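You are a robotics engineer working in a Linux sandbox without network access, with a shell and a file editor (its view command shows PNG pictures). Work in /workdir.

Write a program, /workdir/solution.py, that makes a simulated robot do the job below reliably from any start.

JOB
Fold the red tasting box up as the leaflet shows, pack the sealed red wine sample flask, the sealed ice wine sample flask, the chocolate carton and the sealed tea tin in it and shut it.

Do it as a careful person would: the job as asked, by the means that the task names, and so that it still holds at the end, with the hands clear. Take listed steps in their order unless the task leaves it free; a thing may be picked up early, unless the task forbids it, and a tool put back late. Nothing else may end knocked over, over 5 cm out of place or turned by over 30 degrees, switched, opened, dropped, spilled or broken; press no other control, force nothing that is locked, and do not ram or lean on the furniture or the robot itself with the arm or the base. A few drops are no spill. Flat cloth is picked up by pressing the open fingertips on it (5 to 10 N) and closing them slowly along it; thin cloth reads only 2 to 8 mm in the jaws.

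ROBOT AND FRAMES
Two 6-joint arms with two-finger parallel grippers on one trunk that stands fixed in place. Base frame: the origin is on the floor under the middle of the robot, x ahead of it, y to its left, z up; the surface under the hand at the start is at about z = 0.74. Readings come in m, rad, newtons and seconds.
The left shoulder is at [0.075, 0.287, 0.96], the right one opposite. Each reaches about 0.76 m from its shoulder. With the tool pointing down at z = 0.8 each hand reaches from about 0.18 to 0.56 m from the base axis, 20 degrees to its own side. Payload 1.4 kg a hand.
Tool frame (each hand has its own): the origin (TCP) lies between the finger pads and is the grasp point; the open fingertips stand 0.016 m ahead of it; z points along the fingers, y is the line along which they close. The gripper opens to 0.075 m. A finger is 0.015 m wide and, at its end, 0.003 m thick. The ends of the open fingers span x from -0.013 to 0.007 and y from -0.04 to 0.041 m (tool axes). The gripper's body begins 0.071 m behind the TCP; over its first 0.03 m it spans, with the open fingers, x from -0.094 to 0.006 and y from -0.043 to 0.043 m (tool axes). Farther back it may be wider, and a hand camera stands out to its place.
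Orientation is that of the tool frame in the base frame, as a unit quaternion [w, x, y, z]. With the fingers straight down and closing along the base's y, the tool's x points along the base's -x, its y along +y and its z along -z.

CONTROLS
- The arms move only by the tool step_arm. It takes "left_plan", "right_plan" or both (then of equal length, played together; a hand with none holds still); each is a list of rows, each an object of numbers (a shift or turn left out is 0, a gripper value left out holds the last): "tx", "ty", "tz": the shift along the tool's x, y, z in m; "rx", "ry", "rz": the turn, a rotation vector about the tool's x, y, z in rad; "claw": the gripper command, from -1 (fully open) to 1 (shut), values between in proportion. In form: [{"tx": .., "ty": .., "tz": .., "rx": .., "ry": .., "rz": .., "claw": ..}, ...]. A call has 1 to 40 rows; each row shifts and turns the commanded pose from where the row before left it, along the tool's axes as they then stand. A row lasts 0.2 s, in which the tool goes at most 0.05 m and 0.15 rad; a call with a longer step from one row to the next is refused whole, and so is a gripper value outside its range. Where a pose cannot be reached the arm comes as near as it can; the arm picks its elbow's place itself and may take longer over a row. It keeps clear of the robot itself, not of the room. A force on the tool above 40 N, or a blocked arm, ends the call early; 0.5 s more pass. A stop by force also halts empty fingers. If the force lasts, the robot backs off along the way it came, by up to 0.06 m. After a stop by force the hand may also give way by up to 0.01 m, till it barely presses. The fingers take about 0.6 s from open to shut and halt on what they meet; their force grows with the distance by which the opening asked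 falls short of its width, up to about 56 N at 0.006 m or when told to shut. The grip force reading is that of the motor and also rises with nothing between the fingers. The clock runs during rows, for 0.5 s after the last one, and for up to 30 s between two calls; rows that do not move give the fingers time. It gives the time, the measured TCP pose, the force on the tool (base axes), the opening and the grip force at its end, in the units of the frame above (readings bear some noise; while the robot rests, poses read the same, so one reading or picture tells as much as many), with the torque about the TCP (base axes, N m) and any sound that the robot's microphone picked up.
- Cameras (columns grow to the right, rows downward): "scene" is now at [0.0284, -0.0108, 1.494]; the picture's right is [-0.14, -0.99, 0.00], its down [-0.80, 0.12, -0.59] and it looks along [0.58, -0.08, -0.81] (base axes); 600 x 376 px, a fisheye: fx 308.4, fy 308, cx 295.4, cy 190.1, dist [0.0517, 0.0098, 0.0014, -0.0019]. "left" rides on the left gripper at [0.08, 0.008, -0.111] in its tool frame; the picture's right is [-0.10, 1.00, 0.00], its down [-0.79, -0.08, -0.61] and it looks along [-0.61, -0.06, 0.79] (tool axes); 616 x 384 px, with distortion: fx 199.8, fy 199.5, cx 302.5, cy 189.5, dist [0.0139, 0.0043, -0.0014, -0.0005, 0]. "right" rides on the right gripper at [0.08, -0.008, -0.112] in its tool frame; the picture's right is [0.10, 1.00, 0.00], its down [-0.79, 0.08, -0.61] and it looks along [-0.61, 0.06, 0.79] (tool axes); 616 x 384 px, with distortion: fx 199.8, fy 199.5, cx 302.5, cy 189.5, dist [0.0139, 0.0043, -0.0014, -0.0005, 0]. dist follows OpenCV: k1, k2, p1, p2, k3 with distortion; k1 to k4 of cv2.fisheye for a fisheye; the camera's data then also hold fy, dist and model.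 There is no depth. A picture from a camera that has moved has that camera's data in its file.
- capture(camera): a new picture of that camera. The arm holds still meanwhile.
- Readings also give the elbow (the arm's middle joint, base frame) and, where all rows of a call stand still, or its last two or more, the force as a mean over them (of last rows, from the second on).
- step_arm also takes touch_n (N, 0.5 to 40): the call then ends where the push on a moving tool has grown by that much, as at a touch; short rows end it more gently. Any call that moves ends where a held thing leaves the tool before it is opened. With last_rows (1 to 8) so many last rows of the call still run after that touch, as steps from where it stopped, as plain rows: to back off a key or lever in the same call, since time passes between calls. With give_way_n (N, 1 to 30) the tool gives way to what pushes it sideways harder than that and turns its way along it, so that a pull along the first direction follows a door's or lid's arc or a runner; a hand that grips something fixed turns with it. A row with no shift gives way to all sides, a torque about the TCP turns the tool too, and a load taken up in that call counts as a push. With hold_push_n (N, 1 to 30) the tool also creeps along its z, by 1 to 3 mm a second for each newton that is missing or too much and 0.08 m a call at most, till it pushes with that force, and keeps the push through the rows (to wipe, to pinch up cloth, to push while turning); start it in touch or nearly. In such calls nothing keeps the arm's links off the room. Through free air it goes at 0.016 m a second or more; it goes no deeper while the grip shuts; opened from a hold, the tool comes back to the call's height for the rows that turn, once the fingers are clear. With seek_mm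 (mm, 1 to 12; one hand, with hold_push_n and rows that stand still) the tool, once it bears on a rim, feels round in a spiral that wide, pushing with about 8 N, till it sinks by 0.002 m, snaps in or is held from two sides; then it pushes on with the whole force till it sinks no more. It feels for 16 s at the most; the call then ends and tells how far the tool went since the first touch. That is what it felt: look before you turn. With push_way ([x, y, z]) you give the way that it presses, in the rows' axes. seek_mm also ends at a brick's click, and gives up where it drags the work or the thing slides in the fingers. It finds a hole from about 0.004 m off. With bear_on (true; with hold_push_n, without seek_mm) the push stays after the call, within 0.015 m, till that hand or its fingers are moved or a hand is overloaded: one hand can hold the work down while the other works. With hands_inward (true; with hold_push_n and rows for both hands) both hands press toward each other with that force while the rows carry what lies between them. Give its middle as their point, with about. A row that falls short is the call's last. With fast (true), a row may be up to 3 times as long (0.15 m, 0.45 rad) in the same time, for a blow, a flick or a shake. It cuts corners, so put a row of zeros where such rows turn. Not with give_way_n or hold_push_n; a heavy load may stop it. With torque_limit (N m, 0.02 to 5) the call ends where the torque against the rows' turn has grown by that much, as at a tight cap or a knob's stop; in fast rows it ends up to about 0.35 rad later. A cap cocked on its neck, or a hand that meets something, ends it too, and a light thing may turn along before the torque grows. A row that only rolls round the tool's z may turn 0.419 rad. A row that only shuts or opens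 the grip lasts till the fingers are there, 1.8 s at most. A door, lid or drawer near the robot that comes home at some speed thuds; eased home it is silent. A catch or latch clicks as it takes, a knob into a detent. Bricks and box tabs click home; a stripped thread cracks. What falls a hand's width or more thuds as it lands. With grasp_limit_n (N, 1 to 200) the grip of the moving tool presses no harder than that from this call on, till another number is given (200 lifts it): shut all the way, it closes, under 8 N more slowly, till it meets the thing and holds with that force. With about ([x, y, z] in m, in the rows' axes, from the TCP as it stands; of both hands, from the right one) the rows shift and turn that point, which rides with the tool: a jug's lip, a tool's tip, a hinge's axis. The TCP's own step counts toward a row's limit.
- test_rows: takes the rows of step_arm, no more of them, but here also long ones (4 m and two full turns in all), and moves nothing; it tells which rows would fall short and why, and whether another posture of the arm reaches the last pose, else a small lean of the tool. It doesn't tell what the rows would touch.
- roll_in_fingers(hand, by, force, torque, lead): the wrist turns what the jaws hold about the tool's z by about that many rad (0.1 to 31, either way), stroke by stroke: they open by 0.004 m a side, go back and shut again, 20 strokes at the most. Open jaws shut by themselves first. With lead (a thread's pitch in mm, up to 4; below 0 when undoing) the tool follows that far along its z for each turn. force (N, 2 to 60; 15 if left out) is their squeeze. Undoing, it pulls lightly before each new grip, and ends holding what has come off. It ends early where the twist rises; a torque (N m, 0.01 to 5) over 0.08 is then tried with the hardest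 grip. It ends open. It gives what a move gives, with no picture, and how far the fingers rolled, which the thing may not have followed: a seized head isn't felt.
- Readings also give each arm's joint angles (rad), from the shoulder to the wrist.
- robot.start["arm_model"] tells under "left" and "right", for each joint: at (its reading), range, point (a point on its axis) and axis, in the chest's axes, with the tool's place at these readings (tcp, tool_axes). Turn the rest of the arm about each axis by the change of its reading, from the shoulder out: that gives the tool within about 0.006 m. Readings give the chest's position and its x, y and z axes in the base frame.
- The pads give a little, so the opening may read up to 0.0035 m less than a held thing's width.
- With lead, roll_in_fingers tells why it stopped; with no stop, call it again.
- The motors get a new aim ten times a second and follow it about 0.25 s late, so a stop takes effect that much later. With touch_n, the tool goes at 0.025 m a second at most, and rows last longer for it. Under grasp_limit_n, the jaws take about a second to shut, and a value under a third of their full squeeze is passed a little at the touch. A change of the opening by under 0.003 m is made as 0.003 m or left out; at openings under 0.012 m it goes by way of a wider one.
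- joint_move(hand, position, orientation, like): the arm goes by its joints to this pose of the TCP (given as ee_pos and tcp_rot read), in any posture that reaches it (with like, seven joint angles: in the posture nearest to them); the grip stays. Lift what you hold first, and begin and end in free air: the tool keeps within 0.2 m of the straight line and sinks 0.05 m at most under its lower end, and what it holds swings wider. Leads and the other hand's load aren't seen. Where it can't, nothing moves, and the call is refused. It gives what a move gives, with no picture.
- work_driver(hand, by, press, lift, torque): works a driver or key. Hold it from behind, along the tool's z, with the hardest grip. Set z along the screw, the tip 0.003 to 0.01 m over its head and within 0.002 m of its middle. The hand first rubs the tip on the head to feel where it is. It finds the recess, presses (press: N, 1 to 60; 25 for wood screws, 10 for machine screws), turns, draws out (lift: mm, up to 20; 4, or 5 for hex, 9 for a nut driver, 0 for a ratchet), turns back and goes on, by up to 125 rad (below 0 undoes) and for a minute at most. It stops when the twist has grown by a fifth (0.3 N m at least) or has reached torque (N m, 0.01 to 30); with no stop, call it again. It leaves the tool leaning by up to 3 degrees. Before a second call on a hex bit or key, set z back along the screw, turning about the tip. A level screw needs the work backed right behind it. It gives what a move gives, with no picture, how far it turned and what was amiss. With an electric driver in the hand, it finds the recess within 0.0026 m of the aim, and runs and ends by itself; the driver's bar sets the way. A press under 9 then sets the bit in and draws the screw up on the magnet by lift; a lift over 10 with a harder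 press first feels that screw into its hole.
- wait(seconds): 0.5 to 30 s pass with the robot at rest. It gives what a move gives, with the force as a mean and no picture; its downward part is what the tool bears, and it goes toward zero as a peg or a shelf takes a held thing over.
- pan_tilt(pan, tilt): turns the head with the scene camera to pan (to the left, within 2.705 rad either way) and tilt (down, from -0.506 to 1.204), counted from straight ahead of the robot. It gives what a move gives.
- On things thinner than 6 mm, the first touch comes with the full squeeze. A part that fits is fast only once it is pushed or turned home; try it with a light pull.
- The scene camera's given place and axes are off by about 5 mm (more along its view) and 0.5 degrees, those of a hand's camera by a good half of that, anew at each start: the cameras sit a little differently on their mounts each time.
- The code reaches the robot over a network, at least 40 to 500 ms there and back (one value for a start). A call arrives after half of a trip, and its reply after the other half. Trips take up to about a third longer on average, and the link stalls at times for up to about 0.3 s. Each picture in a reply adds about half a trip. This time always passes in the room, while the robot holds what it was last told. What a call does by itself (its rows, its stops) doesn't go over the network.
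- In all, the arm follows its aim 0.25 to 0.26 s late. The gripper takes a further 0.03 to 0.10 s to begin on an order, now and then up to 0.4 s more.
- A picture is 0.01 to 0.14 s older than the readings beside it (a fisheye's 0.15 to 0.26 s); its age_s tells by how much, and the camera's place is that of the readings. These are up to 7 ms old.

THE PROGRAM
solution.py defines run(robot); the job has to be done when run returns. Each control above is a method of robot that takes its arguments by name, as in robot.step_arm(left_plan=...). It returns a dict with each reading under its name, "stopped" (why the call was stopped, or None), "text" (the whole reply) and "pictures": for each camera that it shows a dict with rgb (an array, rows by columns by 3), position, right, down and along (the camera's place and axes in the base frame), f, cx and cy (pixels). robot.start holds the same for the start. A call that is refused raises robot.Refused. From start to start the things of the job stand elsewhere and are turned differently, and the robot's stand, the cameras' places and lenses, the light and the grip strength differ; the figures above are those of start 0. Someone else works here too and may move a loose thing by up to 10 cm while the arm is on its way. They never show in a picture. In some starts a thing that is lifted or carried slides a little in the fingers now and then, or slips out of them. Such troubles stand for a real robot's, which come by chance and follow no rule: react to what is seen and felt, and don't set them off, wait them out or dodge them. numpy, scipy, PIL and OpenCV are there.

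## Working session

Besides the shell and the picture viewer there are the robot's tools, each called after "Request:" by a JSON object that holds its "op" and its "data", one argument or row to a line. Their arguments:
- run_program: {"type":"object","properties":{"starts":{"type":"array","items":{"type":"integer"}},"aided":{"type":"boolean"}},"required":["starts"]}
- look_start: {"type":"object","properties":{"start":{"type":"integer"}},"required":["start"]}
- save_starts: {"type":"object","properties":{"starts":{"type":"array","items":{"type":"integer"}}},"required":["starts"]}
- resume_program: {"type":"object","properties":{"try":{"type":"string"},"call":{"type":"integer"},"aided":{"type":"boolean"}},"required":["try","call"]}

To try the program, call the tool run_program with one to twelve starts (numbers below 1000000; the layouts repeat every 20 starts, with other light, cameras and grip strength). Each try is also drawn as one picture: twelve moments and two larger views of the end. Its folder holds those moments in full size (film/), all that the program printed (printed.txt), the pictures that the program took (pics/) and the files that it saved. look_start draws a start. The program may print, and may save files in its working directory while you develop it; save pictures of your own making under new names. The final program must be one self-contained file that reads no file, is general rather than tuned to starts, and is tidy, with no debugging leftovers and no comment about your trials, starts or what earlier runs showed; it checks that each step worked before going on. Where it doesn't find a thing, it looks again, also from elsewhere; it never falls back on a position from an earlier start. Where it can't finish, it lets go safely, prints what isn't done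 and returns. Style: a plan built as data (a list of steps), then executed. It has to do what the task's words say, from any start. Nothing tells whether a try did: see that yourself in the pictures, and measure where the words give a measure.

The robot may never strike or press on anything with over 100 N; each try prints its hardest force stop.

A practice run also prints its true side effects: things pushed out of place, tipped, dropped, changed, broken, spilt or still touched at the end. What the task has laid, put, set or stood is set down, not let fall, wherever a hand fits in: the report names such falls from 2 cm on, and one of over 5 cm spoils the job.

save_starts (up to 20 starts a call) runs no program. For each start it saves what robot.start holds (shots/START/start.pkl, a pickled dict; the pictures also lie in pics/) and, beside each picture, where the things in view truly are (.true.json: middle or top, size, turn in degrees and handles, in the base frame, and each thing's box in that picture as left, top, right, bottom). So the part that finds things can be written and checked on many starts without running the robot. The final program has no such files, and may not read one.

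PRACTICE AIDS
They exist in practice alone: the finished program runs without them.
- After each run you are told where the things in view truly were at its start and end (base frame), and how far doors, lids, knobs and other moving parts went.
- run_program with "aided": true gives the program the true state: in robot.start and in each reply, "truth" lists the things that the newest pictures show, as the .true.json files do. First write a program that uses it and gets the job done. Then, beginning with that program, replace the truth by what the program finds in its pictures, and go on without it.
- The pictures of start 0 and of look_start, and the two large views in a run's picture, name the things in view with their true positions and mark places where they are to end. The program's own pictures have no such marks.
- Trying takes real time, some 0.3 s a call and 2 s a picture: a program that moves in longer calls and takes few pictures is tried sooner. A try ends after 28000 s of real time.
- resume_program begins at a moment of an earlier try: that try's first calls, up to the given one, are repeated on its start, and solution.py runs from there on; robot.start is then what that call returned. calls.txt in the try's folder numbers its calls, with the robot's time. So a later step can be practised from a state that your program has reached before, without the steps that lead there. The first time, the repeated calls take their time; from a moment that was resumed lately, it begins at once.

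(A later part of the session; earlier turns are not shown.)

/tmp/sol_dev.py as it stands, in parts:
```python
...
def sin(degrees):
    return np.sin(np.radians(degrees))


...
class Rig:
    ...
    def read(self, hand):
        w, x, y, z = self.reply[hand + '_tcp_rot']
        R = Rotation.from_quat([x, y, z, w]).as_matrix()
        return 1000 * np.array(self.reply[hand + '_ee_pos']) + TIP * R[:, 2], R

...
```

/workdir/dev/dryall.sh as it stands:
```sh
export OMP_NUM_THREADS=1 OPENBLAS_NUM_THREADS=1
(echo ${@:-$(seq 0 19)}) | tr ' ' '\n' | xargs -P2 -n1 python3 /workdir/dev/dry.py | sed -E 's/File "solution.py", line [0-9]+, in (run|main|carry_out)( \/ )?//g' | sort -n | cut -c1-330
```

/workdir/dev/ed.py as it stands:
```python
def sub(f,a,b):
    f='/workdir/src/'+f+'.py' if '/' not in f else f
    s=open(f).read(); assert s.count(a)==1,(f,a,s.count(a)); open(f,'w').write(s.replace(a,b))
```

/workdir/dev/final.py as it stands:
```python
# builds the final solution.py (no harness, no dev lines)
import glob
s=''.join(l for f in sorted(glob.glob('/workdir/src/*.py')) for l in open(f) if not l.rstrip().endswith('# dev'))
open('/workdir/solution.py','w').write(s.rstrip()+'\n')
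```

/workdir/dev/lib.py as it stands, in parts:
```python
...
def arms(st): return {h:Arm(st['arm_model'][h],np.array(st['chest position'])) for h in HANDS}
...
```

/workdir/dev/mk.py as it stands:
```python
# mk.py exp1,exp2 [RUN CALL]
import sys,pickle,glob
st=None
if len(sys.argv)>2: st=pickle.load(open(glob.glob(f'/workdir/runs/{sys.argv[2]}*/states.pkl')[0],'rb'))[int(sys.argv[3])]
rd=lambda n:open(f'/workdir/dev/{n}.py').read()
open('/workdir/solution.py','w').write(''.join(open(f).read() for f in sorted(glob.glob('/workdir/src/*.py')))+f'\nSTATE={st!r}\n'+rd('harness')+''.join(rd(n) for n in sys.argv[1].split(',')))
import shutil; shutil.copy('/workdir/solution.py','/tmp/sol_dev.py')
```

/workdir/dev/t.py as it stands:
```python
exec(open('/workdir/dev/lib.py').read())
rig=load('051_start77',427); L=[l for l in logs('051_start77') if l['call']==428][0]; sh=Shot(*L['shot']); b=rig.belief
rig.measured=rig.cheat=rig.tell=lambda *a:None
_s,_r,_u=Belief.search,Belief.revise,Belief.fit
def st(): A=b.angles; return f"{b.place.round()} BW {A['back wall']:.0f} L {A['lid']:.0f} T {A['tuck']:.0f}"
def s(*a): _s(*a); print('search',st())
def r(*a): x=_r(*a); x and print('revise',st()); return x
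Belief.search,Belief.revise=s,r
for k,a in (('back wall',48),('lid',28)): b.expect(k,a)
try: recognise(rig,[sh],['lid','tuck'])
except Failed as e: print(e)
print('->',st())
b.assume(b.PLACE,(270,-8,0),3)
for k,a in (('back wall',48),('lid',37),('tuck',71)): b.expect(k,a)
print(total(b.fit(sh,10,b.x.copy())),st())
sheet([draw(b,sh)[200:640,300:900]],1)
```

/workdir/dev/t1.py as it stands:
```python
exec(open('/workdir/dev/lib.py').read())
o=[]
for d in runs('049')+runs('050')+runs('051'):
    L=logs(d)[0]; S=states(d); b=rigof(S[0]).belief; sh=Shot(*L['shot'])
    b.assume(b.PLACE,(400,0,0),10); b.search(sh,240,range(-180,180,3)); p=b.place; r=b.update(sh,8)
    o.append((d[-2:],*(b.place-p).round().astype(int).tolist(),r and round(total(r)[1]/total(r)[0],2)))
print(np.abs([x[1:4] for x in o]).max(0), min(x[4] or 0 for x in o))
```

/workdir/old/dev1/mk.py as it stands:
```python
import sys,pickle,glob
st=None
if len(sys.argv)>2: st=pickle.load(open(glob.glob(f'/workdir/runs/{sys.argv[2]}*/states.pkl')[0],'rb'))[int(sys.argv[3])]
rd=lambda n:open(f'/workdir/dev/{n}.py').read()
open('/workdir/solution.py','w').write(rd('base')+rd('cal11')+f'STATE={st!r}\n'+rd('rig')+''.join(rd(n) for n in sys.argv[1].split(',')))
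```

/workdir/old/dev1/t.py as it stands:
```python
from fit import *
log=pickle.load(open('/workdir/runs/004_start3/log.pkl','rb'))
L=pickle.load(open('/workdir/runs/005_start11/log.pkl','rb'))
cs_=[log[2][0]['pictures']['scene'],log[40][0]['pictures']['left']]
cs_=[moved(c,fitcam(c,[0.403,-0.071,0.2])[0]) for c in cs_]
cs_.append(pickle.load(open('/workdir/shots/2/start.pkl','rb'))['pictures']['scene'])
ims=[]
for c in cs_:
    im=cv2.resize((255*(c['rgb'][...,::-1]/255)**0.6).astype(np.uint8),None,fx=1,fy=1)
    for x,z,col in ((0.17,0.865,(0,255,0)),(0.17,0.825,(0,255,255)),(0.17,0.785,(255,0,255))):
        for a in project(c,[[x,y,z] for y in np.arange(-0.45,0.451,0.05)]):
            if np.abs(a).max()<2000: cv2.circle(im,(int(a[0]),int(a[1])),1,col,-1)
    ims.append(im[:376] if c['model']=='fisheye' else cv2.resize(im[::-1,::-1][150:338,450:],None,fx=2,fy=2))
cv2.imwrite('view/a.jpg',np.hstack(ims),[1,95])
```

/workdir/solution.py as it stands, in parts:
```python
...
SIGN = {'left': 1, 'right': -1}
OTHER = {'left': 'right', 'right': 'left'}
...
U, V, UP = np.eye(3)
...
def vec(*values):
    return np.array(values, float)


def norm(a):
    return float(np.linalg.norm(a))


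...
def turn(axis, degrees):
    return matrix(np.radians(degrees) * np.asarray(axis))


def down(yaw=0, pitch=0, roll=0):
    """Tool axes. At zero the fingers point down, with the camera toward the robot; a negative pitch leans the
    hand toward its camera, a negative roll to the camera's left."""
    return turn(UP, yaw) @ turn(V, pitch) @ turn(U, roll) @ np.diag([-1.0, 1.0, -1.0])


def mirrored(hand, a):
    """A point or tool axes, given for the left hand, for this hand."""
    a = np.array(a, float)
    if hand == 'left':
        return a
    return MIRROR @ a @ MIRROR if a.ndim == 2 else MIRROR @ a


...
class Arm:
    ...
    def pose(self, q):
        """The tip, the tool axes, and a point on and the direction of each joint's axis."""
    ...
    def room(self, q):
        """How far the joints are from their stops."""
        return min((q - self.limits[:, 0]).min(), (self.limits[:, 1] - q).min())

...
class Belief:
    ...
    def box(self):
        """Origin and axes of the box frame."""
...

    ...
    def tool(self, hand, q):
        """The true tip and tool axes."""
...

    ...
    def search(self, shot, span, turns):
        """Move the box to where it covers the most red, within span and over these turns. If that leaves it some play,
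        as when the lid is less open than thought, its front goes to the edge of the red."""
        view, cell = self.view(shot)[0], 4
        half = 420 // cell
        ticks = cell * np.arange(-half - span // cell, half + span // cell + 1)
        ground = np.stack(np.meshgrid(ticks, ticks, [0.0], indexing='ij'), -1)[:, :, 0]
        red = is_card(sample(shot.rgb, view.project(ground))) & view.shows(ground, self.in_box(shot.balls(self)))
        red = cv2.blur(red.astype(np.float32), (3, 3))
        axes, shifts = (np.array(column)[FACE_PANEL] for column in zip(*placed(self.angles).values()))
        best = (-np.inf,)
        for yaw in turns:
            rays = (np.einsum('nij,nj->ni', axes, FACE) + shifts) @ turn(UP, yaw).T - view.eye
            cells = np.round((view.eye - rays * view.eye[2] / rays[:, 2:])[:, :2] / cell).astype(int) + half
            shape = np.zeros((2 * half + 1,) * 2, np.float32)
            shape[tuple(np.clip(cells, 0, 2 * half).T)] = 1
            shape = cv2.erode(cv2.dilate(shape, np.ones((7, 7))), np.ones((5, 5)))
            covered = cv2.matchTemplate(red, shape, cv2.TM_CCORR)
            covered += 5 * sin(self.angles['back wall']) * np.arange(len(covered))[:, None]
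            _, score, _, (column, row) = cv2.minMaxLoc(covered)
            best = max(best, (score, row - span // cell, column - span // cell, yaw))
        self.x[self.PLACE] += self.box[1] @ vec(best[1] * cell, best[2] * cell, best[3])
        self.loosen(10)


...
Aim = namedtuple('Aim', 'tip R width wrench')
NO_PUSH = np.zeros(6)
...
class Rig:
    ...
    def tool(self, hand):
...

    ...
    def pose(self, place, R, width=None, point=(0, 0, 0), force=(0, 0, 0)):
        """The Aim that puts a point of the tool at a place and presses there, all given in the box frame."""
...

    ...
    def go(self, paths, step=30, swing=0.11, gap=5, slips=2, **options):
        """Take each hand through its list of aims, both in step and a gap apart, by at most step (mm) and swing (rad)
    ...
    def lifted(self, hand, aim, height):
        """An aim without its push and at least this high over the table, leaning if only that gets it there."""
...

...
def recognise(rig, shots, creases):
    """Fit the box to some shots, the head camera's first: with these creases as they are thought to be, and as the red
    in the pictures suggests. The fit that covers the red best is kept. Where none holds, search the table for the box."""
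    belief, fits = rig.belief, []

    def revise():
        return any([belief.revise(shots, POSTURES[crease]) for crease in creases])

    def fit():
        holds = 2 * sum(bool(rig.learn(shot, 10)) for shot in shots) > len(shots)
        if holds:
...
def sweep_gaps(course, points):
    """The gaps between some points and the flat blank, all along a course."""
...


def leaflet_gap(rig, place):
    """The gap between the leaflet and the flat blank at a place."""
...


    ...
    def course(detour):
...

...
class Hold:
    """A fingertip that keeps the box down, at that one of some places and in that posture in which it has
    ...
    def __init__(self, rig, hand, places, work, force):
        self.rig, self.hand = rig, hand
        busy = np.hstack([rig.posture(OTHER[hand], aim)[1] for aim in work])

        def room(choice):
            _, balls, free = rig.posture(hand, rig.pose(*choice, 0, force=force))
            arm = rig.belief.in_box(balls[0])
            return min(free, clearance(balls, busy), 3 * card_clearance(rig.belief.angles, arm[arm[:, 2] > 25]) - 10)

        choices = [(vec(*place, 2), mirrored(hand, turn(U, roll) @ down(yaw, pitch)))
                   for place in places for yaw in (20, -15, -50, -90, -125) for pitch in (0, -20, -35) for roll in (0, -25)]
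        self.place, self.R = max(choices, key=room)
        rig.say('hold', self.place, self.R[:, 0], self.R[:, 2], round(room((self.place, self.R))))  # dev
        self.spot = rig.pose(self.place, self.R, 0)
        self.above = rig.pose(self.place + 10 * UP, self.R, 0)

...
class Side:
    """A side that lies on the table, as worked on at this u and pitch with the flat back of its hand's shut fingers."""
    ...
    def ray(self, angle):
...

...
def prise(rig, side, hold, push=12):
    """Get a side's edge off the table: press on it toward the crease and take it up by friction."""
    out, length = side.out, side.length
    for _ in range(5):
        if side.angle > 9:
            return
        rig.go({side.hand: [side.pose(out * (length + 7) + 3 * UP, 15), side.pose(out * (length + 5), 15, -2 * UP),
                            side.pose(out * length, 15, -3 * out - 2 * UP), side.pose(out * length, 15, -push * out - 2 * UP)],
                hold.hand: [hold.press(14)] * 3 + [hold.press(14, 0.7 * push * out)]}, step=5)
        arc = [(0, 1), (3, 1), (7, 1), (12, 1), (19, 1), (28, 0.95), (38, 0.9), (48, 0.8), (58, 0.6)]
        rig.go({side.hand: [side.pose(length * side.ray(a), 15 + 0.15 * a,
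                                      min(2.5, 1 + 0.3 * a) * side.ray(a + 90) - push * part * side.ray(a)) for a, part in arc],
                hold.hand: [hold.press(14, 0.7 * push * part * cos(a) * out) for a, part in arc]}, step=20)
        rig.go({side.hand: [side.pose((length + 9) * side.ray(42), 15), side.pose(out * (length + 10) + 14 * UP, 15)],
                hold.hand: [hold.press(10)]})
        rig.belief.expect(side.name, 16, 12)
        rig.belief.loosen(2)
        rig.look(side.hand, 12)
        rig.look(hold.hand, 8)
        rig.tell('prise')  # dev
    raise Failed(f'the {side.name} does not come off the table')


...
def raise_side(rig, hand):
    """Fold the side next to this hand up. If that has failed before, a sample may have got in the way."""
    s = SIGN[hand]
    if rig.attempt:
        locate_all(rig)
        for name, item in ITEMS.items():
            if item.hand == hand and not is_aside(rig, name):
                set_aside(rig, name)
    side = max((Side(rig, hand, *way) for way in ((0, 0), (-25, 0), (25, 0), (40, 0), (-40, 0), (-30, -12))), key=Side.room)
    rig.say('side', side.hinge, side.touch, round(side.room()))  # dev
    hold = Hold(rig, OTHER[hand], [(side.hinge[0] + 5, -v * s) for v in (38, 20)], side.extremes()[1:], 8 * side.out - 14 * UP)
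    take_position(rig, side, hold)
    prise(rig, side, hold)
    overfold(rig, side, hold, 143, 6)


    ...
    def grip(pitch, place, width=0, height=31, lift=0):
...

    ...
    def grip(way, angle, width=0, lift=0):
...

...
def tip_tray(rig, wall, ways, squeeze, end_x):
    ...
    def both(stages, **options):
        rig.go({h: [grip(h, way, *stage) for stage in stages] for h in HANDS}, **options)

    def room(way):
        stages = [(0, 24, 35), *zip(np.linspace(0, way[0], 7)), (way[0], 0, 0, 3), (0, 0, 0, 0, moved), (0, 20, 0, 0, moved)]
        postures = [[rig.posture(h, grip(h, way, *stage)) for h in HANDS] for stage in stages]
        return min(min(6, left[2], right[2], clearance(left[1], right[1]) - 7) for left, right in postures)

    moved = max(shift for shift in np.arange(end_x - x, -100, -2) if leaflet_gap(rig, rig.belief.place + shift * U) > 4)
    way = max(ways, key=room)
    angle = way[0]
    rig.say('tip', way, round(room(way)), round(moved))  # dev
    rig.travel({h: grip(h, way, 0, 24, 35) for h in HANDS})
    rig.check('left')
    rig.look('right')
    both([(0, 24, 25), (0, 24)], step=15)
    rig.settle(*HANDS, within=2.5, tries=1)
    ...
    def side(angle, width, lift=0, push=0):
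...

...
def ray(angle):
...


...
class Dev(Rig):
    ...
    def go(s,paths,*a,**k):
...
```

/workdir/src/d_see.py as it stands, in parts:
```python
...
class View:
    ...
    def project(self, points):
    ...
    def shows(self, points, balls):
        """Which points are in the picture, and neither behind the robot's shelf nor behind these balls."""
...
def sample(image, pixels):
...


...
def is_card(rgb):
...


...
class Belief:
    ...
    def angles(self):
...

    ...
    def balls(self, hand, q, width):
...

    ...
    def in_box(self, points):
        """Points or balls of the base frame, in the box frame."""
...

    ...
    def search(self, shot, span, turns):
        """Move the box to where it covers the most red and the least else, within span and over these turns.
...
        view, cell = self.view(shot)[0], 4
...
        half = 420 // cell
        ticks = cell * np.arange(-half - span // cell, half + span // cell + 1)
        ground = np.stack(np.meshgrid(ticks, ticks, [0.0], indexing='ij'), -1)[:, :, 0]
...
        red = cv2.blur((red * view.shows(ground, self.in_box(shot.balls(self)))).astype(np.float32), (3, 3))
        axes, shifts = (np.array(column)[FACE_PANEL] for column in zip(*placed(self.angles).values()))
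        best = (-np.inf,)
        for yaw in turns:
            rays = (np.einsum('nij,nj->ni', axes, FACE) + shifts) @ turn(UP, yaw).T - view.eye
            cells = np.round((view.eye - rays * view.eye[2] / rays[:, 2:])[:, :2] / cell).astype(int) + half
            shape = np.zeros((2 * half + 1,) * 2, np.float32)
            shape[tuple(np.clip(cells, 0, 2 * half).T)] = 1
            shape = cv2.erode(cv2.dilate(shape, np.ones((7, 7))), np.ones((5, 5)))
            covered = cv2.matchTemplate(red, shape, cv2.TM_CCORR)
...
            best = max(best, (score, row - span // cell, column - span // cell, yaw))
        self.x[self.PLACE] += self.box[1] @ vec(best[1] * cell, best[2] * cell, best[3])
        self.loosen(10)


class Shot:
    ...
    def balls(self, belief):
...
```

```bash
cd /workdir; cat > dev/t2.py <<'EOF'
exec(open('/workdir/dev/ed.py').read())
sub('d_see','''covers the most red, within span and over these turns. If that leaves it some play,
        as when the lid is less open than thought, its front goes to the edge of the red."""
        view, cell = self.view(shot)[0], 4
''','''covers the most red and the least else, within span and over these turns.
        A raised lid may be less open than thought; then it is the box's front that goes to the edge of the red."""
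        view, cell = self.view(shot)[0], 4
        penalty, pull = (-1, 0) if self.angles['back wall'] < 20 else (0, 4)
''')
sub('d_see','''        red = is_card(sample(shot.rgb, view.project(ground))) & view.shows(ground, self.in_box(shot.balls(self)))
        red = cv2.blur(red.astype(np.float32), (3, 3))
''','''        red = np.where(is_card(sample(shot.rgb, view.project(ground))), 1, penalty)
        red = cv2.blur((red * view.shows(ground, self.in_box(shot.balls(self)))).astype(np.float32), (3, 3))
''')
sub('d_see','''            covered += 5 * sin(self.angles['back wall']) * np.arange(len(covered))[:, None]
            _, score, _, (column, row) = cv2.minMaxLoc(covered)
''','''            _, score, _, (column, row) = cv2.minMaxLoc(covered + pull * np.arange(len(covered))[:, None])
''')
EOF
python3 dev/t2.py; python3 dev/t.py | tail -2; python3 dev/t1.py; pgrep -fc dry.py; cat /tmp/mc2.txt | cut -c1-150 | tr '\n' ';'
```

```text
-> [273.  -8.  -0.] BW 52 L 34 T 65
(253, 160) [272.  -8.  -0.] BW 50 L 36 T 72
[12  8  3] 0.92
0
81  sim s 660;82  sim s 620;83  sim s 676;84  sim s 647;85  sim s 642;86  sim s 665;87  sim s 662;88  sim s 612;89  sim s 652;90  sim s 610;91  sim s 636;92  sim s 650;93  sim s 660;94  sim s 636;95  sim s 616;96  sim s 652;97  sim s 690;98  sim s 659;99  sim s 656;200  sim s 652;
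```

```bash
cd /workdir; awk 'length>120 && !/# dev$/ {print FILENAME":"FNR": "$0}' src/*.py
```

```text
src/c_box.py:32:     return {name: Panel(parent, vec(*hinge, 0), vec(*out, 0), np.pad(np.array(outline, float), ((0, 0), (0, 1))), creases)
src/d_things.py:23:             'blue': np.log(np.clip(blue / green, 0.35, 0.9)) / 0.1, 'green': np.log(np.clip(green / red, 0.85, 1.2)) / 0.07}
src/d_things.py:110:     """Above 0 if a flask's cap seems to be at the end that its yaw points to, since that differs more from its flanks."""
src/d_things.py:116:         contrast.append(np.min([np.abs(middle - flank).mean() + 3 * (middle - flank).std(-1).mean() for flank in flanks]))
src/e_rig.py:145:                   orientation=list(np.roll(Rotation.from_matrix(R).as_quat(), 1)), like=self.reply[hand + '_joint angles'])
src/e_rig.py:193:         return q, balls, -miss if miss > 1 else min(300 * (self.arms[hand].room(q) - 0.05), 2 * gap - 8, 100 * (q[2] - 0.4))
src/e_rig.py:212:             across = [self.lifted(hand, Aim(*self.belief.tool(hand, a + (b - a) * k / 9), goal.width, NO_PUSH), level - 10)
src/e_rig.py:221:         choices = [paths] + [{h: path if h == first else path[:1] * 3 + path for h, path in paths.items()} for first in goals]
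src/f_steps.py:74:     in the pictures suggests. The fit that covers the red best is kept. Where none holds, search the table for the box."""
src/f_steps.py:185:         return (np.minimum(sweep_gaps(course(detour), flasks), 6).sum() + 5 * min(leaflet_gap(rig, course(detour)[1]), 10)
src/g_fold.py:17:                    for place in places for yaw in (20, -15, -50, -90, -125) for pitch in (0, -20, -35) for roll in (0, -25)]
src/g_fold.py:80:                             side.pose(out * length, 15, -3 * out - 2 * UP), side.pose(out * length, 15, -push * out - 2 * UP)],
src/g_fold.py:84:                                       min(2.5, 1 + 0.3 * a) * side.ray(a + 90) - push * part * side.ray(a)) for a, part in arc],
src/g_fold.py:103:         return side.pose(vec(*place[:2], max(place[2], 0) + 1), lean, push * side.ray(min(angle + 90, max(angle + 90, 150))))
src/g_fold.py:122:     side = max((Side(rig, hand, *way) for way in ((0, 0), (-25, 0), (25, 0), (40, 0), (-40, 0), (-30, -12))), key=Side.room)
src/g_fold.py:124:     hold = Hold(rig, OTHER[hand], [(side.hinge[0] + 5, -v * s) for v in (38, 20)], side.extremes()[1:], 8 * side.out - 14 * UP)
src/g_fold.py:179:         return rig.pose(R @ vec(e * (92 if way[0] else 104), s * (133 + lift), 0) + shift, R @ turn(U, -90 * s) @ down(*way), width)
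src/g_fold.py:202:     rig.go({hand: [grip(way, a) for a in np.arange(most, back, -7)] + [grip(way, back, 20)] * 3 + [grip(way, back, 20, 36)]}, swing=0.135)
src/g_fold.py:228:         stages = [(0, 24, 35), *zip(np.linspace(0, way[0], 7)), (way[0], 0, 0, 3), (0, 0, 0, 0, moved), (0, 20, 0, 0, moved)]
src/g_fold.py:311:     """Roll the inner wall in. Pinch it lightly, which brings its tabs over their slots, and press it till they click."""
src/g_fold.py:315:         return rig.pose(mirrored(other, (-62, 62, z)), turn(V, 8) @ mirrored(other, down(-10, 0, -8)), 0, force=-force * UP)
src/i_pack.py:120:         room = min(room_beside(rig, outline), -away_from(rig.belief.table, outline).max(), cdist(outline, others).min() - 15)
src/z_run.py:53:     rig.go_any([{h: [aim._replace(R=turn(U, -SIGN[h] * lean) @ aim.R)] for h, aim in up.items()} for lean in (0, 10, 20)],
```

```bash
cd /workdir; cat > dev/t2.py <<'EOF'
exec(open('/workdir/dev/ed.py').read())
sub('c_box',"np.pad(np.array(outline, float), ((0, 0), (0, 1)))","np.c_[outline, np.zeros(len(outline))]")
sub('d_things',"/ 0.1, 'green': np.log","/ 0.1,\n            'green': np.log")
sub('d_things',"that its yaw points to, since that differs more from its flanks.","that its yaw points to: it differs from its flanks.")
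sub('d_things',"contrast.append(np.min([np.abs(middle - flank).mean() + 3 * (middle - flank).std(-1).mean() for flank in flanks]))","contrast.append(min(np.abs(middle - flank).mean() + 3 * (middle - flank).std(-1).mean() for flank in flanks))")
sub('e_rig',"as_quat(), 1)), like=","as_quat(), 1)),\n                  like=")
sub('e_rig',"        return q, balls, -miss if miss > 1 else min(300 * (self.arms[hand].room(q) - 0.05), 2 * gap - 8, 100 * (q[2] - 0.4))","        freedom = min(300 * (self.arms[hand].room(q) - 0.05), 2 * gap - 8, 100 * (q[2] - 0.4))\n        return q, balls, -miss if miss > 1 else freedom")
sub('e_rig','''            across = [self.lifted(hand, Aim(*self.belief.tool(hand, a + (b - a) * k / 9), goal.width, NO_PUSH), level - 10)
                      for k in range(1, 9)]''','''            across = [self.lifted(hand, Aim(*self.belief.tool(hand, q), goal.width, NO_PUSH), level - 10)
                      for q in np.linspace(a, b, 10)[1:-1]]''')
sub('e_rig',"        choices = [paths] + [{h: path if h == first else path[:1] * 3 + path for h, path in paths.items()} for first in goals]","        choices = [paths] + [{h: path if h == first else path[:1] * 3 + path for h, path in paths.items()}\n                             for first in goals]")
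sub('f_steps','''"""Fit the box to some shots, the head camera's first: with these creases as they are thought to be, and as the red
    in the pictures suggests. The fit that covers the red best is kept. Where none holds, search the table for the box."""''','''"""Fit the box to some shots, the head camera's first: with these creases as they are thought to be, and as the red
    in the pictures suggests. The fit that covers the red best is kept. Where none holds, search the table."""''')
sub('f_steps','''        return (np.minimum(sweep_gaps(course(detour), flasks), 6).sum() + 5 * min(leaflet_gap(rig, course(detour)[1]), 10)
                - norm(detour) / 10)''','''        return (np.minimum(sweep_gaps(course(detour), flasks), 6).sum()
                + 5 * min(leaflet_gap(rig, course(detour)[1]), 10) - norm(detour) / 10)''')
sub('g_fold',"down(yaw, pitch)))\n                   for place in places for yaw","down(yaw, pitch))) for place in places\n                   for yaw")
sub('g_fold','''        rig.go({side.hand: [side.pose(out * (length + 7) + 3 * UP, 15), side.pose(out * (length + 5), 15, -2 * UP),
                            side.pose(out * length, 15, -3 * out - 2 * UP), side.pose(out * length, 15, -push * out - 2 * UP)],''','''        rig.go({side.hand: [side.pose(out * (length + 7) + 3 * UP, 15), side.pose(out * (length + 5), 15, -2 * UP),
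                            *(side.pose(out * length, 15, -force * out - 2 * UP) for force in (3, push))],''')
sub('g_fold','''side.ray(a)) for a, part in arc],
''','''side.ray(a))
                            for a, part in arc],
''')
sub('g_fold',"push * side.ray(min(angle + 90, max(angle + 90, 150))))","push * side.ray(angle + 90))")
sub('g_fold',"    side = max((Side(rig, hand, *way) for way in ((0, 0), (-25, 0), (25, 0), (40, 0), (-40, 0), (-30, -12))), key=Side.room)","    ways = [(0, 0), (-25, 0), (25, 0), (40, 0), (-40, 0), (-30, -12)]\n    side = max((Side(rig, hand, *way) for way in ways), key=Side.room)")
sub('g_fold',"    hold = Hold(rig, OTHER[hand], [(side.hinge[0] + 5, -v * s) for v in (38, 20)], side","    places = [(side.hinge[0] + 5, -v * SIGN[hand]) for v in (38, 20)]\n    hold = Hold(rig, OTHER[hand], places, side")
sub('g_fold','''may have got in the way."""
    s = SIGN[hand]
''','''may have got in the way."""
''')
sub('g_fold',"        return rig.pose(R @ vec(e * (92 if way[0] else 104), s * (133 + lift), 0) + shift, R @ turn(U, -90 * s) @ down(*way), width)","        place = R @ vec(e * (92 if way[0] else 104), s * (133 + lift), 0) + shift\n        return rig.pose(place, R @ turn(U, -90 * s) @ down(*way), width)")
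sub('g_fold',"    rig.go({hand: [grip(way, a) for a in np.arange(most, back, -7)] + [grip(way, back, 20)] * 3 + [grip(way, back, 20, 36)]}, swing=0.135)","    release = [grip(way, back, 20)] * 3 + [grip(way, back, 20, 36)]\n    rig.go({hand: [grip(way, a) for a in np.arange(most, back, -7)] + release}, swing=0.135)")
sub('g_fold',"(way[0], 0, 0, 3), (0, 0, 0, 0, moved),","(way[0], 0, 0, 3),\n                  (0, 0, 0, 0, moved),")
sub('g_fold',"    moved = max(shift for shift in np.arange(end_x - x, -100, -2) if leaflet_gap(rig, rig.belief.place + shift * U) > 4)","    shifts = end_x - x - np.arange(0, 100, 2)\n    moved = next((shift for shift in shifts if leaflet_gap(rig, rig.belief.place + shift * U) > 4), 0)")
sub('g_fold',"Pinch it lightly, which brings its tabs over their slots, and press it till they click.","Pinch it lightly, to bring its tabs over their slots, and press it till they click.")
sub('g_fold',"        return rig.pose(mirrored(other, (-62, 62, z)), turn(V, 8) @ mirrored(other, down(-10, 0, -8)), 0, force=-force * UP)","        R = turn(V, 8) @ mirrored(other, down(-10, 0, -8))\n        return rig.pose(mirrored(other, (-62, 62, z)), R, 0, force=-force * UP)")
sub('i_pack',".max(), cdist(outline, others).min() - 15)",".max(),\n                   cdist(outline, others).min() - 15)")
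sub('z_run','''in up.items()} for lean in (0, 10, 20)],
               step=15,''','''in up.items()}
                for lean in (0, 10, 20)], step=15,''')
EOF
python3 dev/t2.py; awk 'length>120 && !/# dev$/ {print FILENAME":"FNR": "$0}' src/*.py; python3 dev/mk.py e9; sh dev/dryall.sh 81 82; python3 dev/final.py; python3 -m py_compile solution.py; grep -n -i -E 'rig\.(say|tell|show|cheat|measured|calls)|dev$|layout|trial' solution.py
```

```text
81  sim s 660
82  sim s 620
```

Request:
{"op": "run_program", "data": {
  "starts": [80,81,82,83,84,89,90,92,93,95,97,99]
}}

```text
start 80: the program ran to its end; ended at 676 s after 335 calls; force stops 0; side effects: none; picture: runs/052_start80/film.png
truly, at the start (base frame, m): red tasting box middle [0.298, -0.033, 0.741], turned -76.0 degrees; sealed red wine sample flask middle [0.347, 0.212, 0.75], turned -92.0 degrees; red tasting box inside top [0.299, -0.033, 0.742], turned -76.0 degrees; sealed ice wine sample flask middle [0.459, 0.225, 0.75], turned -176.0 degrees; chocolate carton middle [0.3, -0.279, 0.75], turned -158.0 degrees; sealed tea tin middle [0.535, -0.22, 0.751], turned 14.0 degrees; red tasting box right side middle [0.329, -0.162, 0.741], turned to 0.0 degrees (shut 90.0, open 0.0); red tasting box right back ear middle [0.416, -0.14, 0.741], turned to 0.0 degrees (shut 90.0, open 0.0); red tasting box right front ear middle [0.24, -0.183, 0.741], turned to -0.0 degrees (shut 90.0, open 0.0); red tasting box left side middle [0.267, 0.095, 0.741], turned to 0.0 degrees (shut 90.0, open 0.0); red tasting box right lid wing middle [0.502, -0.11, 0.741], turned to 0.0 degrees (shut 90.0, open 0.0); red tasting box back wall middle [0.386, -0.012, 0.741], turned to -0.0 degrees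 (shut 90.0, open 0.0); red tasting box left front ear middle [0.178, 0.073, 0.741], turned to -0.0 degrees (shut 90.0, open 0.0); red tasting box left back ear middle [0.354, 0.116, 0.741], turned to 0.0 degrees (shut 90.0, open 0.0); red tasting box front wall middle [0.209, -0.055, 0.741], turned to -0.0 degrees (shut 90.0, open 0.0); red tasting box wall top middle [0.182, -0.061, 0.741], turned to -0.0 degrees (shut 90.0, open 0.0)
truly, at the end (base frame, m): red tasting box middle [0.355, -0.134, 0.741], turned -84.0 degrees; sealed red wine sample flask middle [0.347, 0.212, 0.75], turned -92.0 degrees; red tasting box inside top [0.356, -0.134, 0.742], turned -84.0 degrees; sealed ice wine sample flask middle [0.459, 0.225, 0.75], turned -176.0 degrees; chocolate carton middle [0.344, -0.373, 0.75], turned -90.0 degrees; sealed tea tin middle [0.465, -0.372, 0.751], turned 13.0 degrees; red tasting box right side middle [0.367, -0.242, 0.767], turned to 84.4 degrees (shut 90.0, open 0.0); red tasting box right front ear middle [0.3, -0.22, 0.769], turned to 86.1 degrees (shut 90.0, open 0.0); red tasting box right back ear middle [0.431, -0.208, 0.769], turned to 78.1 degrees (shut 90.0, open 0.0); red tasting box inner wall middle [0.283, -0.142, 0.794], turned to 57.3 degrees (shut 90.0, open 0.0); red tasting box right lid wing middle [0.526, -0.238, 0.809], turned to 0.2 degrees (shut 90.0, open 0.0); red tasting box wall top middle [0.259, -0.144, 0.784], turned to 53.4 degrees (shut 90.0, open 0.0); red tasting box front wall middle [0.274, -0.143, 0.761], turned to 50.5 degrees (shut 90.0, open 0.0); red tasting box back wall middle [0.441, -0.125, 0.755], turned to 33.2 degrees (shut 90.0, open 0.0); red tasting box lid middle [0.51, -0.117, 0.807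], turned to 5.1 degrees (shut 90.0, open 0.0); red tasting box left front ear middle [0.283, -0.062, 0.77], turned to 86.8 degrees (shut 90.0, open 0.0)
truly, parts that move: red tasting box right side turns from 90 (shut) to 0 (open) degrees: 0 at the start, 0 to 140.1 on the way, 84.4 at the end; red tasting box right back ear turns from 90 (shut) to 0 (open) degrees: 0 at the start, -5 to 131.6 on the way, 78.1 at the end; red tasting box right front ear turns from 90 (shut) to 0 (open) degrees: -0 at the start, -5 to 145.6 on the way, 86.1 at the end; red tasting box left side turns from 90 (shut) to 0 (open) degrees: 0 at the start, 0 to 141.8 on the way, 84.1 at the end; red tasting box right lid wing turns from 90 (shut) to 0 (open) degrees: 0 at the start, 0 to 0.2 on the way, 0.2 at the end; red tasting box back wall turns from 90 (shut) to 0 (open) degrees: -0 at the start, -1.9 to 82.2 on the way, 33.2 at the end; red tasting box left front ear turns from 90 (shut) to 0 (open) degrees: -0 at the start, -8.4 to 148 on the way, 86.8 at the end; red tasting box left back ear turns from 90 (shut) to 0 (open) degrees: 0 at the start, -8.4 to 149.6 on the way, 87.7 at the end
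Could not fold the back wall up: the box does not look as it should.
Not done: fold the back wall up; pack the red wine flask; pack the ice wine flask; pack the chocolate carton; pack the tea tin; bring the tray to the middle; fold the left wing in; fold the right wing in; fold the tuck in; spread the sides; shut the lid

start 81: the program ran to its end; ended at 964 s after 397 calls; force stops 0; side effects: none; picture: runs/052_start81/film.png
truly, at the start (base frame, m): red tasting box middle [0.452, -0.095, 0.741], turned -100.0 degrees; sealed red wine sample flask middle [0.329, 0.117, 0.75], turned -95.0 degrees; red tasting box inside top [0.453, -0.095, 0.742], turned -100.0 degrees; sealed ice wine sample flask middle [0.548, 0.11, 0.75], turned 118.0 degrees; chocolate carton middle [0.534, -0.315, 0.75], turned -83.0 degrees; sealed tea tin middle [0.347, -0.439, 0.751], turned -121.0 degrees; red tasting box right front ear middle [0.338, -0.208, 0.741], turned to -0.0 degrees (shut 90.0, open 0.0); red tasting box right side middle [0.428, -0.225, 0.741], turned to 0.0 degrees (shut 90.0, open 0.0); red tasting box left front ear middle [0.386, 0.051, 0.741], turned to -0.0 degrees (shut 90.0, open 0.0); red tasting box inner wall middle [0.307, -0.068, 0.741], turned to -0.0 degrees (shut 90.0, open 0.0); red tasting box wall top middle [0.335, -0.073, 0.741], turned to -0.0 degrees (shut 90.0, open 0.0); red tasting box front wall middle [0.363, -0.078, 0.741], turned to -0.0 degrees (shut 90.0, open 0.0); red tasting box right back ear middle [0.516, -0.241, 0.741], turned to 0.0 degrees (shut 90.0, open 0.0); red tasting box left side middle [0.476, 0.035, 0.741], turned to 0.0 degrees (shut 90.0, open 0.0); red tasting box back wall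 middle [0.541, -0.111, 0.741], turned to -0.0 degrees (shut 90.0, open 0.0); red tasting box right lid wing middle [0.608, -0.248, 0.741], turned to 0.0 degrees (shut 90.0, open 0.0)
truly, at the end (base frame, m): red tasting box middle [0.326, -0.003, 0.741], turned -96.0 degrees; red tasting box left lid wing middle [0.337, 0.098, 0.774], turned to 90.8 degrees (shut 90.0, open 0.0); red tasting box left side middle [0.337, 0.102, 0.767], turned to 89.1 degrees (shut 90.0, open 0.0); red tasting box right lid wing middle [0.316, -0.105, 0.774], turned to 90.2 degrees (shut 90.0, open 0.0); red tasting box right side middle [0.315, -0.109, 0.767], turned to 89.1 degrees (shut 90.0, open 0.0); red tasting box left front ear middle [0.272, 0.08, 0.767], turned to 89.6 degrees (shut 90.0, open 0.0); red tasting box right front ear middle [0.256, -0.073, 0.767], turned to 89.6 degrees (shut 90.0, open 0.0); red tasting box wall top middle [0.264, 0.003, 0.793], turned to 84.1 degrees (shut 90.0, open 0.0); red tasting box lid middle [0.33, -0.004, 0.793], turned to 90.3 degrees (shut 90.0, open 0.0); red tasting box lid flap middle [0.269, 0.003, 0.771], turned to 89.8 degrees (shut 90.0, open 0.0); red tasting box inner wall middle [0.267, 0.003, 0.768], turned to 95.0 degrees (shut 90.0, open 0.0); red tasting box front wall middle [0.262, 0.004, 0.767], turned to 89.5 degrees (shut 90.0, open 0.0); red tasting box back wall middle [0.391, -0.01, 0.767], turned to 89.5 degrees (shut 90.0, open 0.0)
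truly, parts that move: red tasting box right front ear turns from 90 (shut) to 0 (open) degrees: -0 at the start, -2.9 to 147 on the way, 89.6 at the end; red tasting box right side turns from 90 (shut) to 0 (open) degrees: 0 at the start, 0 to 138.9 on the way, 89.1 at the end; red tasting box left front ear turns from 90 (shut) to 0 (open) degrees: -0 at the start, -2.6 to 147.7 on the way, 89.6 at the end; red tasting box inner wall turns from 90 (shut) to 0 (open) degrees: -0 at the start, -0 to 102.9 on the way, 95 at the end; red tasting box wall top turns from 90 (shut) to 0 (open) degrees: -0 at the start, -0 to 102.5 on the way, 84.1 at the end; red tasting box front wall turns from 90 (shut) to 0 (open) degrees: -0 at the start, -0 to 90.5 on the way, 89.5 at the end; red tasting box right back ear turns from 90 (shut) to 0 (open) degrees: 0 at the start, -2.9 to 137.9 on the way, 89.6 at the end; red tasting box left side turns from 90 (shut) to 0 (open) degrees: 0 at the start, 0 to 138.7 on the way, 89.1 at the end
The box is folded, packed and shut.

start 82: the program ran to its end; ended at 837 s after 397 calls; force stops 0; side effects: none; picture: runs/052_start82/film.png
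truly, at the start (base frame, m): red tasting box middle [0.442, -0.083, 0.741], turned -101.0 degrees; sealed red wine sample flask middle [0.314, 0.188, 0.75], turned -87.0 degrees; red tasting box inside top [0.443, -0.084, 0.742], turned -101.0 degrees; sealed ice wine sample flask middle [0.504, 0.173, 0.75], turned -106.0 degrees; chocolate carton middle [0.282, -0.258, 0.75], turned -32.0 degrees; sealed tea tin middle [0.434, -0.36, 0.751], turned 26.0 degrees; red tasting box left front ear middle [0.377, 0.063, 0.741], turned to -0.0 degrees (shut 90.0, open 0.0); red tasting box inner wall middle [0.298, -0.055, 0.741], turned to -0.0 degrees (shut 90.0, open 0.0); red tasting box wall top middle [0.325, -0.061, 0.741], turned to -0.0 degrees (shut 90.0, open 0.0); red tasting box left side middle [0.467, 0.046, 0.741], turned to 0.0 degrees (shut 90.0, open 0.0); red tasting box front wall middle [0.353, -0.066, 0.741], turned to -0.0 degrees (shut 90.0, open 0.0); red tasting box right front ear middle [0.327, -0.195, 0.741], turned to -0.0 degrees (shut 90.0, open 0.0); red tasting box right side middle [0.417, -0.213, 0.741], turned to 0.0 degrees (shut 90.0, open 0.0); red tasting box left back ear middle [0.555, 0.029, 0.741], turned to 0.0 degrees (shut 90.0, open 0.0); red tasting box right back ear middle [0.505, -0.23, 0.741], turned to 0.0 degrees (shut 90.0, open 0.0); red tasting box back wall middle [0.531, -0.101, 0.741], turned to -0.0 degrees (shut 90.0, open 0.0)
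truly, at the end (base frame, m): red tasting box middle [0.326, -0.007, 0.741], turned -92.0 degrees; red tasting box right lid wing middle [0.325, -0.109, 0.773], turned to 91.1 degrees (shut 90.0, open 0.0); red tasting box left lid wing middle [0.332, 0.096, 0.773], turned to 90.1 degrees (shut 90.0, open 0.0); red tasting box right side middle [0.323, -0.113, 0.767], turned to 89.4 degrees (shut 90.0, open 0.0); red tasting box left side middle [0.329, 0.1, 0.767], turned to 89.4 degrees (shut 90.0, open 0.0); red tasting box left front ear middle [0.266, 0.072, 0.767], turned to 89.6 degrees (shut 90.0, open 0.0); red tasting box right front ear middle [0.262, -0.082, 0.767], turned to 89.6 degrees (shut 90.0, open 0.0); red tasting box lid middle [0.332, -0.007, 0.793], turned to 92.4 degrees (shut 90.0, open 0.0); red tasting box wall top middle [0.264, -0.005, 0.793], turned to 92.7 degrees (shut 90.0, open 0.0); red tasting box lid flap middle [0.27, -0.005, 0.771], turned to 87.4 degrees (shut 90.0, open 0.0); red tasting box inner wall middle [0.267, -0.005, 0.767], turned to 86.5 degrees (shut 90.0, open 0.0); red tasting box front wall middle [0.261, -0.005, 0.767], turned to 89.5 degrees (shut 90.0, open 0.0); red tasting box back wall middle [0.392, -0.009, 0.767], turned to 87.7 degrees (shut 90.0, open 0.0)
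truly, parts that move: red tasting box left front ear turns from 90 (shut) to 0 (open) degrees: -0 at the start, -3.8 to 147.6 on the way, 89.6 at the end; red tasting box inner wall turns from 90 (shut) to 0 (open) degrees: -0 at the start, -0 to 102.3 on the way, 86.5 at the end; red tasting box wall top turns from 90 (shut) to 0 (open) degrees: -0 at the start, -0 to 99.7 on the way, 92.7 at the end; red tasting box left side turns from 90 (shut) to 0 (open) degrees: 0 at the start, 0 to 139.4 on the way, 89.4 at the end; red tasting box front wall turns from 90 (shut) to 0 (open) degrees: -0 at the start, -0 to 89.8 on the way, 89.5 at the end; red tasting box right front ear turns from 90 (shut) to 0 (open) degrees: -0 at the start, -4.6 to 148.6 on the way, 89.6 at the end; red tasting box right side turns from 90 (shut) to 0 (open) degrees: 0 at the start, 0 to 139.9 on the way, 89.4 at the end; red tasting box left back ear turns from 90 (shut) to 0 (open) degrees: 0 at the start, -3.7 to 147.5 on the way, 89.5 at the end
The box is folded, packed and shut.

start 83: the program ran to its end; ended at 820 s after 397 calls; force stops 0; side effects: none; picture: runs/052_start83/film.png
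truly, at the start (base frame, m): red tasting box middle [0.403, -0.071, 0.741], turned -90.0 degrees; sealed red wine sample flask middle [0.303, 0.128, 0.75], turned -93.0 degrees; red tasting box inside top [0.404, -0.071, 0.742], turned -90.0 degrees; sealed ice wine sample flask middle [0.475, 0.111, 0.75], turned -92.0 degrees; chocolate carton middle [0.332, -0.296, 0.75], turned -80.0 degrees; sealed tea tin middle [0.489, -0.336, 0.751], turned 147.0 degrees; red tasting box right front ear middle [0.312, -0.203, 0.741], turned to -0.0 degrees (shut 90.0, open 0.0); red tasting box right side middle [0.403, -0.203, 0.741], turned to 0.0 degrees (shut 90.0, open 0.0); red tasting box front wall middle [0.312, -0.071, 0.741], turned to -0.0 degrees (shut 90.0, open 0.0); red tasting box wall top middle [0.284, -0.072, 0.741], turned to -0.0 degrees (shut 90.0, open 0.0); red tasting box inner wall middle [0.256, -0.072, 0.741], turned to -0.0 degrees (shut 90.0, open 0.0); red tasting box right back ear middle [0.493, -0.203, 0.741], turned to 0.0 degrees (shut 90.0, open 0.0); red tasting box back wall middle [0.494, -0.071, 0.741], turned to -0.0 degrees (shut 90.0, open 0.0); red tasting box right lid wing middle [0.584, -0.193, 0.741], turned to 0.0 degrees (shut 90.0, open 0.0); red tasting box left front ear middle [0.311, 0.06, 0.741], turned to -0.0 degrees (shut 90.0, open 0.0); red tasting box left side middle [0.403, 0.061, 0.741], turned to 0.0 degrees (shut 90.0, open 0.0)
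truly, at the end (base frame, m): red tasting box middle [0.328, -0.004, 0.741], turned -89.0 degrees; sealed red wine sample flask middle [0.332, 0.061, 0.752], turned -90.0 degrees; chocolate carton middle [0.311, -0.055, 0.752], turned 0.0 degrees; red tasting box left lid wing middle [0.328, 0.099, 0.776], turned to 89.5 degrees (shut 90.0, open 0.0); red tasting box right lid wing middle [0.33, -0.107, 0.776], turned to 89.4 degrees (shut 90.0, open 0.0); red tasting box left side middle [0.327, 0.102, 0.767], turned to 89.1 degrees (shut 90.0, open 0.0); red tasting box right side middle [0.329, -0.11, 0.767], turned to 89.1 degrees (shut 90.0, open 0.0); red tasting box left front ear middle [0.265, 0.072, 0.767], turned to 89.6 degrees (shut 90.0, open 0.0); red tasting box right front ear middle [0.266, -0.082, 0.767], turned to 89.6 degrees (shut 90.0, open 0.0); red tasting box lid middle [0.334, -0.004, 0.796], turned to 90.0 degrees (shut 90.0, open 0.0); red tasting box wall top middle [0.265, -0.005, 0.793], turned to 82.4 degrees (shut 90.0, open 0.0); red tasting box lid flap middle [0.272, -0.005, 0.776], turned to 89.5 degrees (shut 90.0, open 0.0); red tasting box inner wall middle [0.268, -0.005, 0.768], turned to 96.7 degrees (shut 90.0, open 0.0); red tasting box front wall middle [0.263, -0.005, 0.767], turned to 89.5 degrees (shut 90.0, open 0.0); red tasting box back wall middle [0.393, -0.003, 0.767], turned to 87.6 degrees (shut 90.0, open 0.0)
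truly, parts that move: red tasting box right front ear turns from 90 (shut) to 0 (open) degrees: -0 at the start, -5.4 to 148.3 on the way, 89.6 at the end; red tasting box right side turns from 90 (shut) to 0 (open) degrees: 0 at the start, 0 to 140.3 on the way, 89.1 at the end; red tasting box front wall turns from 90 (shut) to 0 (open) degrees: -0 at the start, -0 to 90.5 on the way, 89.5 at the end; red tasting box wall top turns from 90 (shut) to 0 (open) degrees: -0 at the start, -0 to 102.6 on the way, 82.4 at the end; red tasting box inner wall turns from 90 (shut) to 0 (open) degrees: -0 at the start, -0 to 105.2 on the way, 96.7 at the end; red tasting box right back ear turns from 90 (shut) to 0 (open) degrees: 0 at the start, -5.4 to 137.5 on the way, 89.5 at the end; red tasting box back wall turns from 90 (shut) to 0 (open) degrees: -0 at the start, -1.7 to 90.5 on the way, 87.6 at the end; red tasting box right lid wing turns from 90 (shut) to 0 (open) degrees: 0 at the start, 0 to 149.5 on the way, 89.4 at the end
The box is folded, packed and shut.

start 84: the program ran to its end; ended at 846 s after 384 calls; force stops 0; side effects: none; picture: runs/052_start84/film.png
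truly, at the start (base frame, m): red tasting box middle [0.413, 0.011, 0.741], turned -126.0 degrees; sealed red wine sample flask middle [0.3, 0.221, 0.75], turned -103.0 degrees; red tasting box inside top [0.413, 0.01, 0.742], turned -126.0 degrees; sealed ice wine sample flask middle [0.526, 0.22, 0.75], turned 100.0 degrees; chocolate carton middle [0.332, -0.235, 0.75], turned 172.0 degrees; sealed tea tin middle [0.466, -0.278, 0.751], turned 133.0 degrees; red tasting box right back ear middle [0.408, -0.148, 0.741], turned to 0.0 degrees (shut 90.0, open 0.0); red tasting box right side middle [0.335, -0.096, 0.741], turned to 0.0 degrees (shut 90.0, open 0.0); red tasting box inner wall middle [0.294, 0.098, 0.741], turned to -0.0 degrees (shut 90.0, open 0.0); red tasting box right lid wing middle [0.487, -0.194, 0.741], turned to 0.0 degrees (shut 90.0, open 0.0); red tasting box wall top middle [0.316, 0.081, 0.741], turned to -0.0 degrees (shut 90.0, open 0.0); red tasting box front wall middle [0.339, 0.065, 0.741], turned to -0.0 degrees (shut 90.0, open 0.0); red tasting box left front ear middle [0.416, 0.171, 0.741], turned to -0.0 degrees (shut 90.0, open 0.0); red tasting box right front ear middle [0.261, -0.041, 0.741], turned to -0.0 degrees (shut 90.0, open 0.0); red tasting box back wall middle [0.486, -0.042, 0.741], turned to -0.0 degrees (shut 90.0, open 0.0); red tasting box lid middle [0.556, -0.094, 0.741], turned to -0.0 degrees (shut 90.0, open 0.0)
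truly, at the end (base frame, m): red tasting box left side middle [0.335, 0.101, 0.767], turned to 89.4 degrees (shut 90.0, open 0.0); red tasting box left lid wing middle [0.336, 0.097, 0.77], turned to 90.6 degrees (shut 90.0, open 0.0); red tasting box right side middle [0.335, -0.111, 0.767], turned to 89.4 degrees (shut 90.0, open 0.0); red tasting box right lid wing middle [0.336, -0.107, 0.77], turned to 90.5 degrees (shut 90.0, open 0.0); red tasting box left front ear middle [0.273, 0.072, 0.767], turned to 89.6 degrees (shut 90.0, open 0.0); red tasting box right front ear middle [0.272, -0.082, 0.767], turned to 89.6 degrees (shut 90.0, open 0.0); red tasting box lid middle [0.339, -0.005, 0.79], turned to 93.1 degrees (shut 90.0, open 0.0); red tasting box wall top middle [0.272, -0.005, 0.793], turned to 92.9 degrees (shut 90.0, open 0.0); red tasting box inner wall middle [0.275, -0.005, 0.767], turned to 86.3 degrees (shut 90.0, open 0.0); red tasting box lid flap middle [0.278, -0.005, 0.765], turned to 87.1 degrees (shut 90.0, open 0.0); red tasting box front wall middle [0.27, -0.005, 0.767], turned to 89.5 degrees (shut 90.0, open 0.0); red tasting box back wall middle [0.4, -0.005, 0.767], turned to 89.7 degrees (shut 90.0, open 0.0)
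truly, parts that move: red tasting box right back ear turns from 90 (shut) to 0 (open) degrees: 0 at the start, -3.2 to 146.6 on the way, 89.6 at the end; red tasting box right side turns from 90 (shut) to 0 (open) degrees: 0 at the start, 0 to 139.1 on the way, 89.4 at the end; red tasting box inner wall turns from 90 (shut) to 0 (open) degrees: -0 at the start, -0 to 107.2 on the way, 86.3 at the end; red tasting box right lid wing turns from 90 (shut) to 0 (open) degrees: 0 at the start, 0 to 151.4 on the way, 90.5 at the end; red tasting box wall top turns from 90 (shut) to 0 (open) degrees: -0 at the start, -0 to 101.6 on the way, 92.9 at the end; red tasting box front wall turns from 90 (shut) to 0 (open) degrees: -0 at the start, -0 to 90.3 on the way, 89.5 at the end; red tasting box left front ear turns from 90 (shut) to 0 (open) degrees: -0 at the start, -2.1 to 147 on the way, 89.6 at the end; red tasting box right front ear turns from 90 (shut) to 0 (open) degrees: -0 at the start, -3.2 to 147.3 on the way, 89.6 at the end
The box is folded, packed and shut.

start 89: the program ran to its end; ended at 860 s after 405 calls; force stops 0; side effects: none; picture: runs/052_start89/film.png
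truly, at the start (base frame, m): red tasting box middle [0.367, -0.014, 0.741], turned -103.0 degrees; sealed red wine sample flask middle [0.255, 0.173, 0.751], turned 97.0 degrees; red tasting box inside top [0.368, -0.015, 0.742], turned -103.0 degrees; sealed ice wine sample flask middle [0.482, 0.157, 0.75], turned -87.0 degrees; chocolate carton middle [0.426, -0.29, 0.75], turned -12.0 degrees; sealed tea tin middle [0.237, -0.344, 0.751], turned -166.0 degrees; red tasting box wall top middle [0.251, 0.012, 0.741], turned to 0.0 degrees (shut 90.0, open 0.0); red tasting box front wall middle [0.279, 0.006, 0.741], turned to 0.0 degrees (shut 90.0, open 0.0); red tasting box inner wall middle [0.224, 0.018, 0.741], turned to 0.0 degrees (shut 90.0, open 0.0); red tasting box left front ear middle [0.307, 0.135, 0.741], turned to -0.0 degrees (shut 90.0, open 0.0); red tasting box left side middle [0.397, 0.114, 0.741], turned to -0.0 degrees (shut 90.0, open 0.0); red tasting box right side middle [0.338, -0.143, 0.741], turned to -0.0 degrees (shut 90.0, open 0.0); red tasting box right front ear middle [0.249, -0.122, 0.741], turned to 0.0 degrees (shut 90.0, open 0.0); red tasting box right back ear middle [0.425, -0.163, 0.741], turned to 0.0 degrees (shut 90.0, open 0.0); red tasting box back wall middle [0.456, -0.035, 0.741], turned to -0.0 degrees (shut 90.0, open 0.0); red tasting box left back ear middle [0.484, 0.094, 0.741], turned to 0.0 degrees (shut 90.0, open 0.0)
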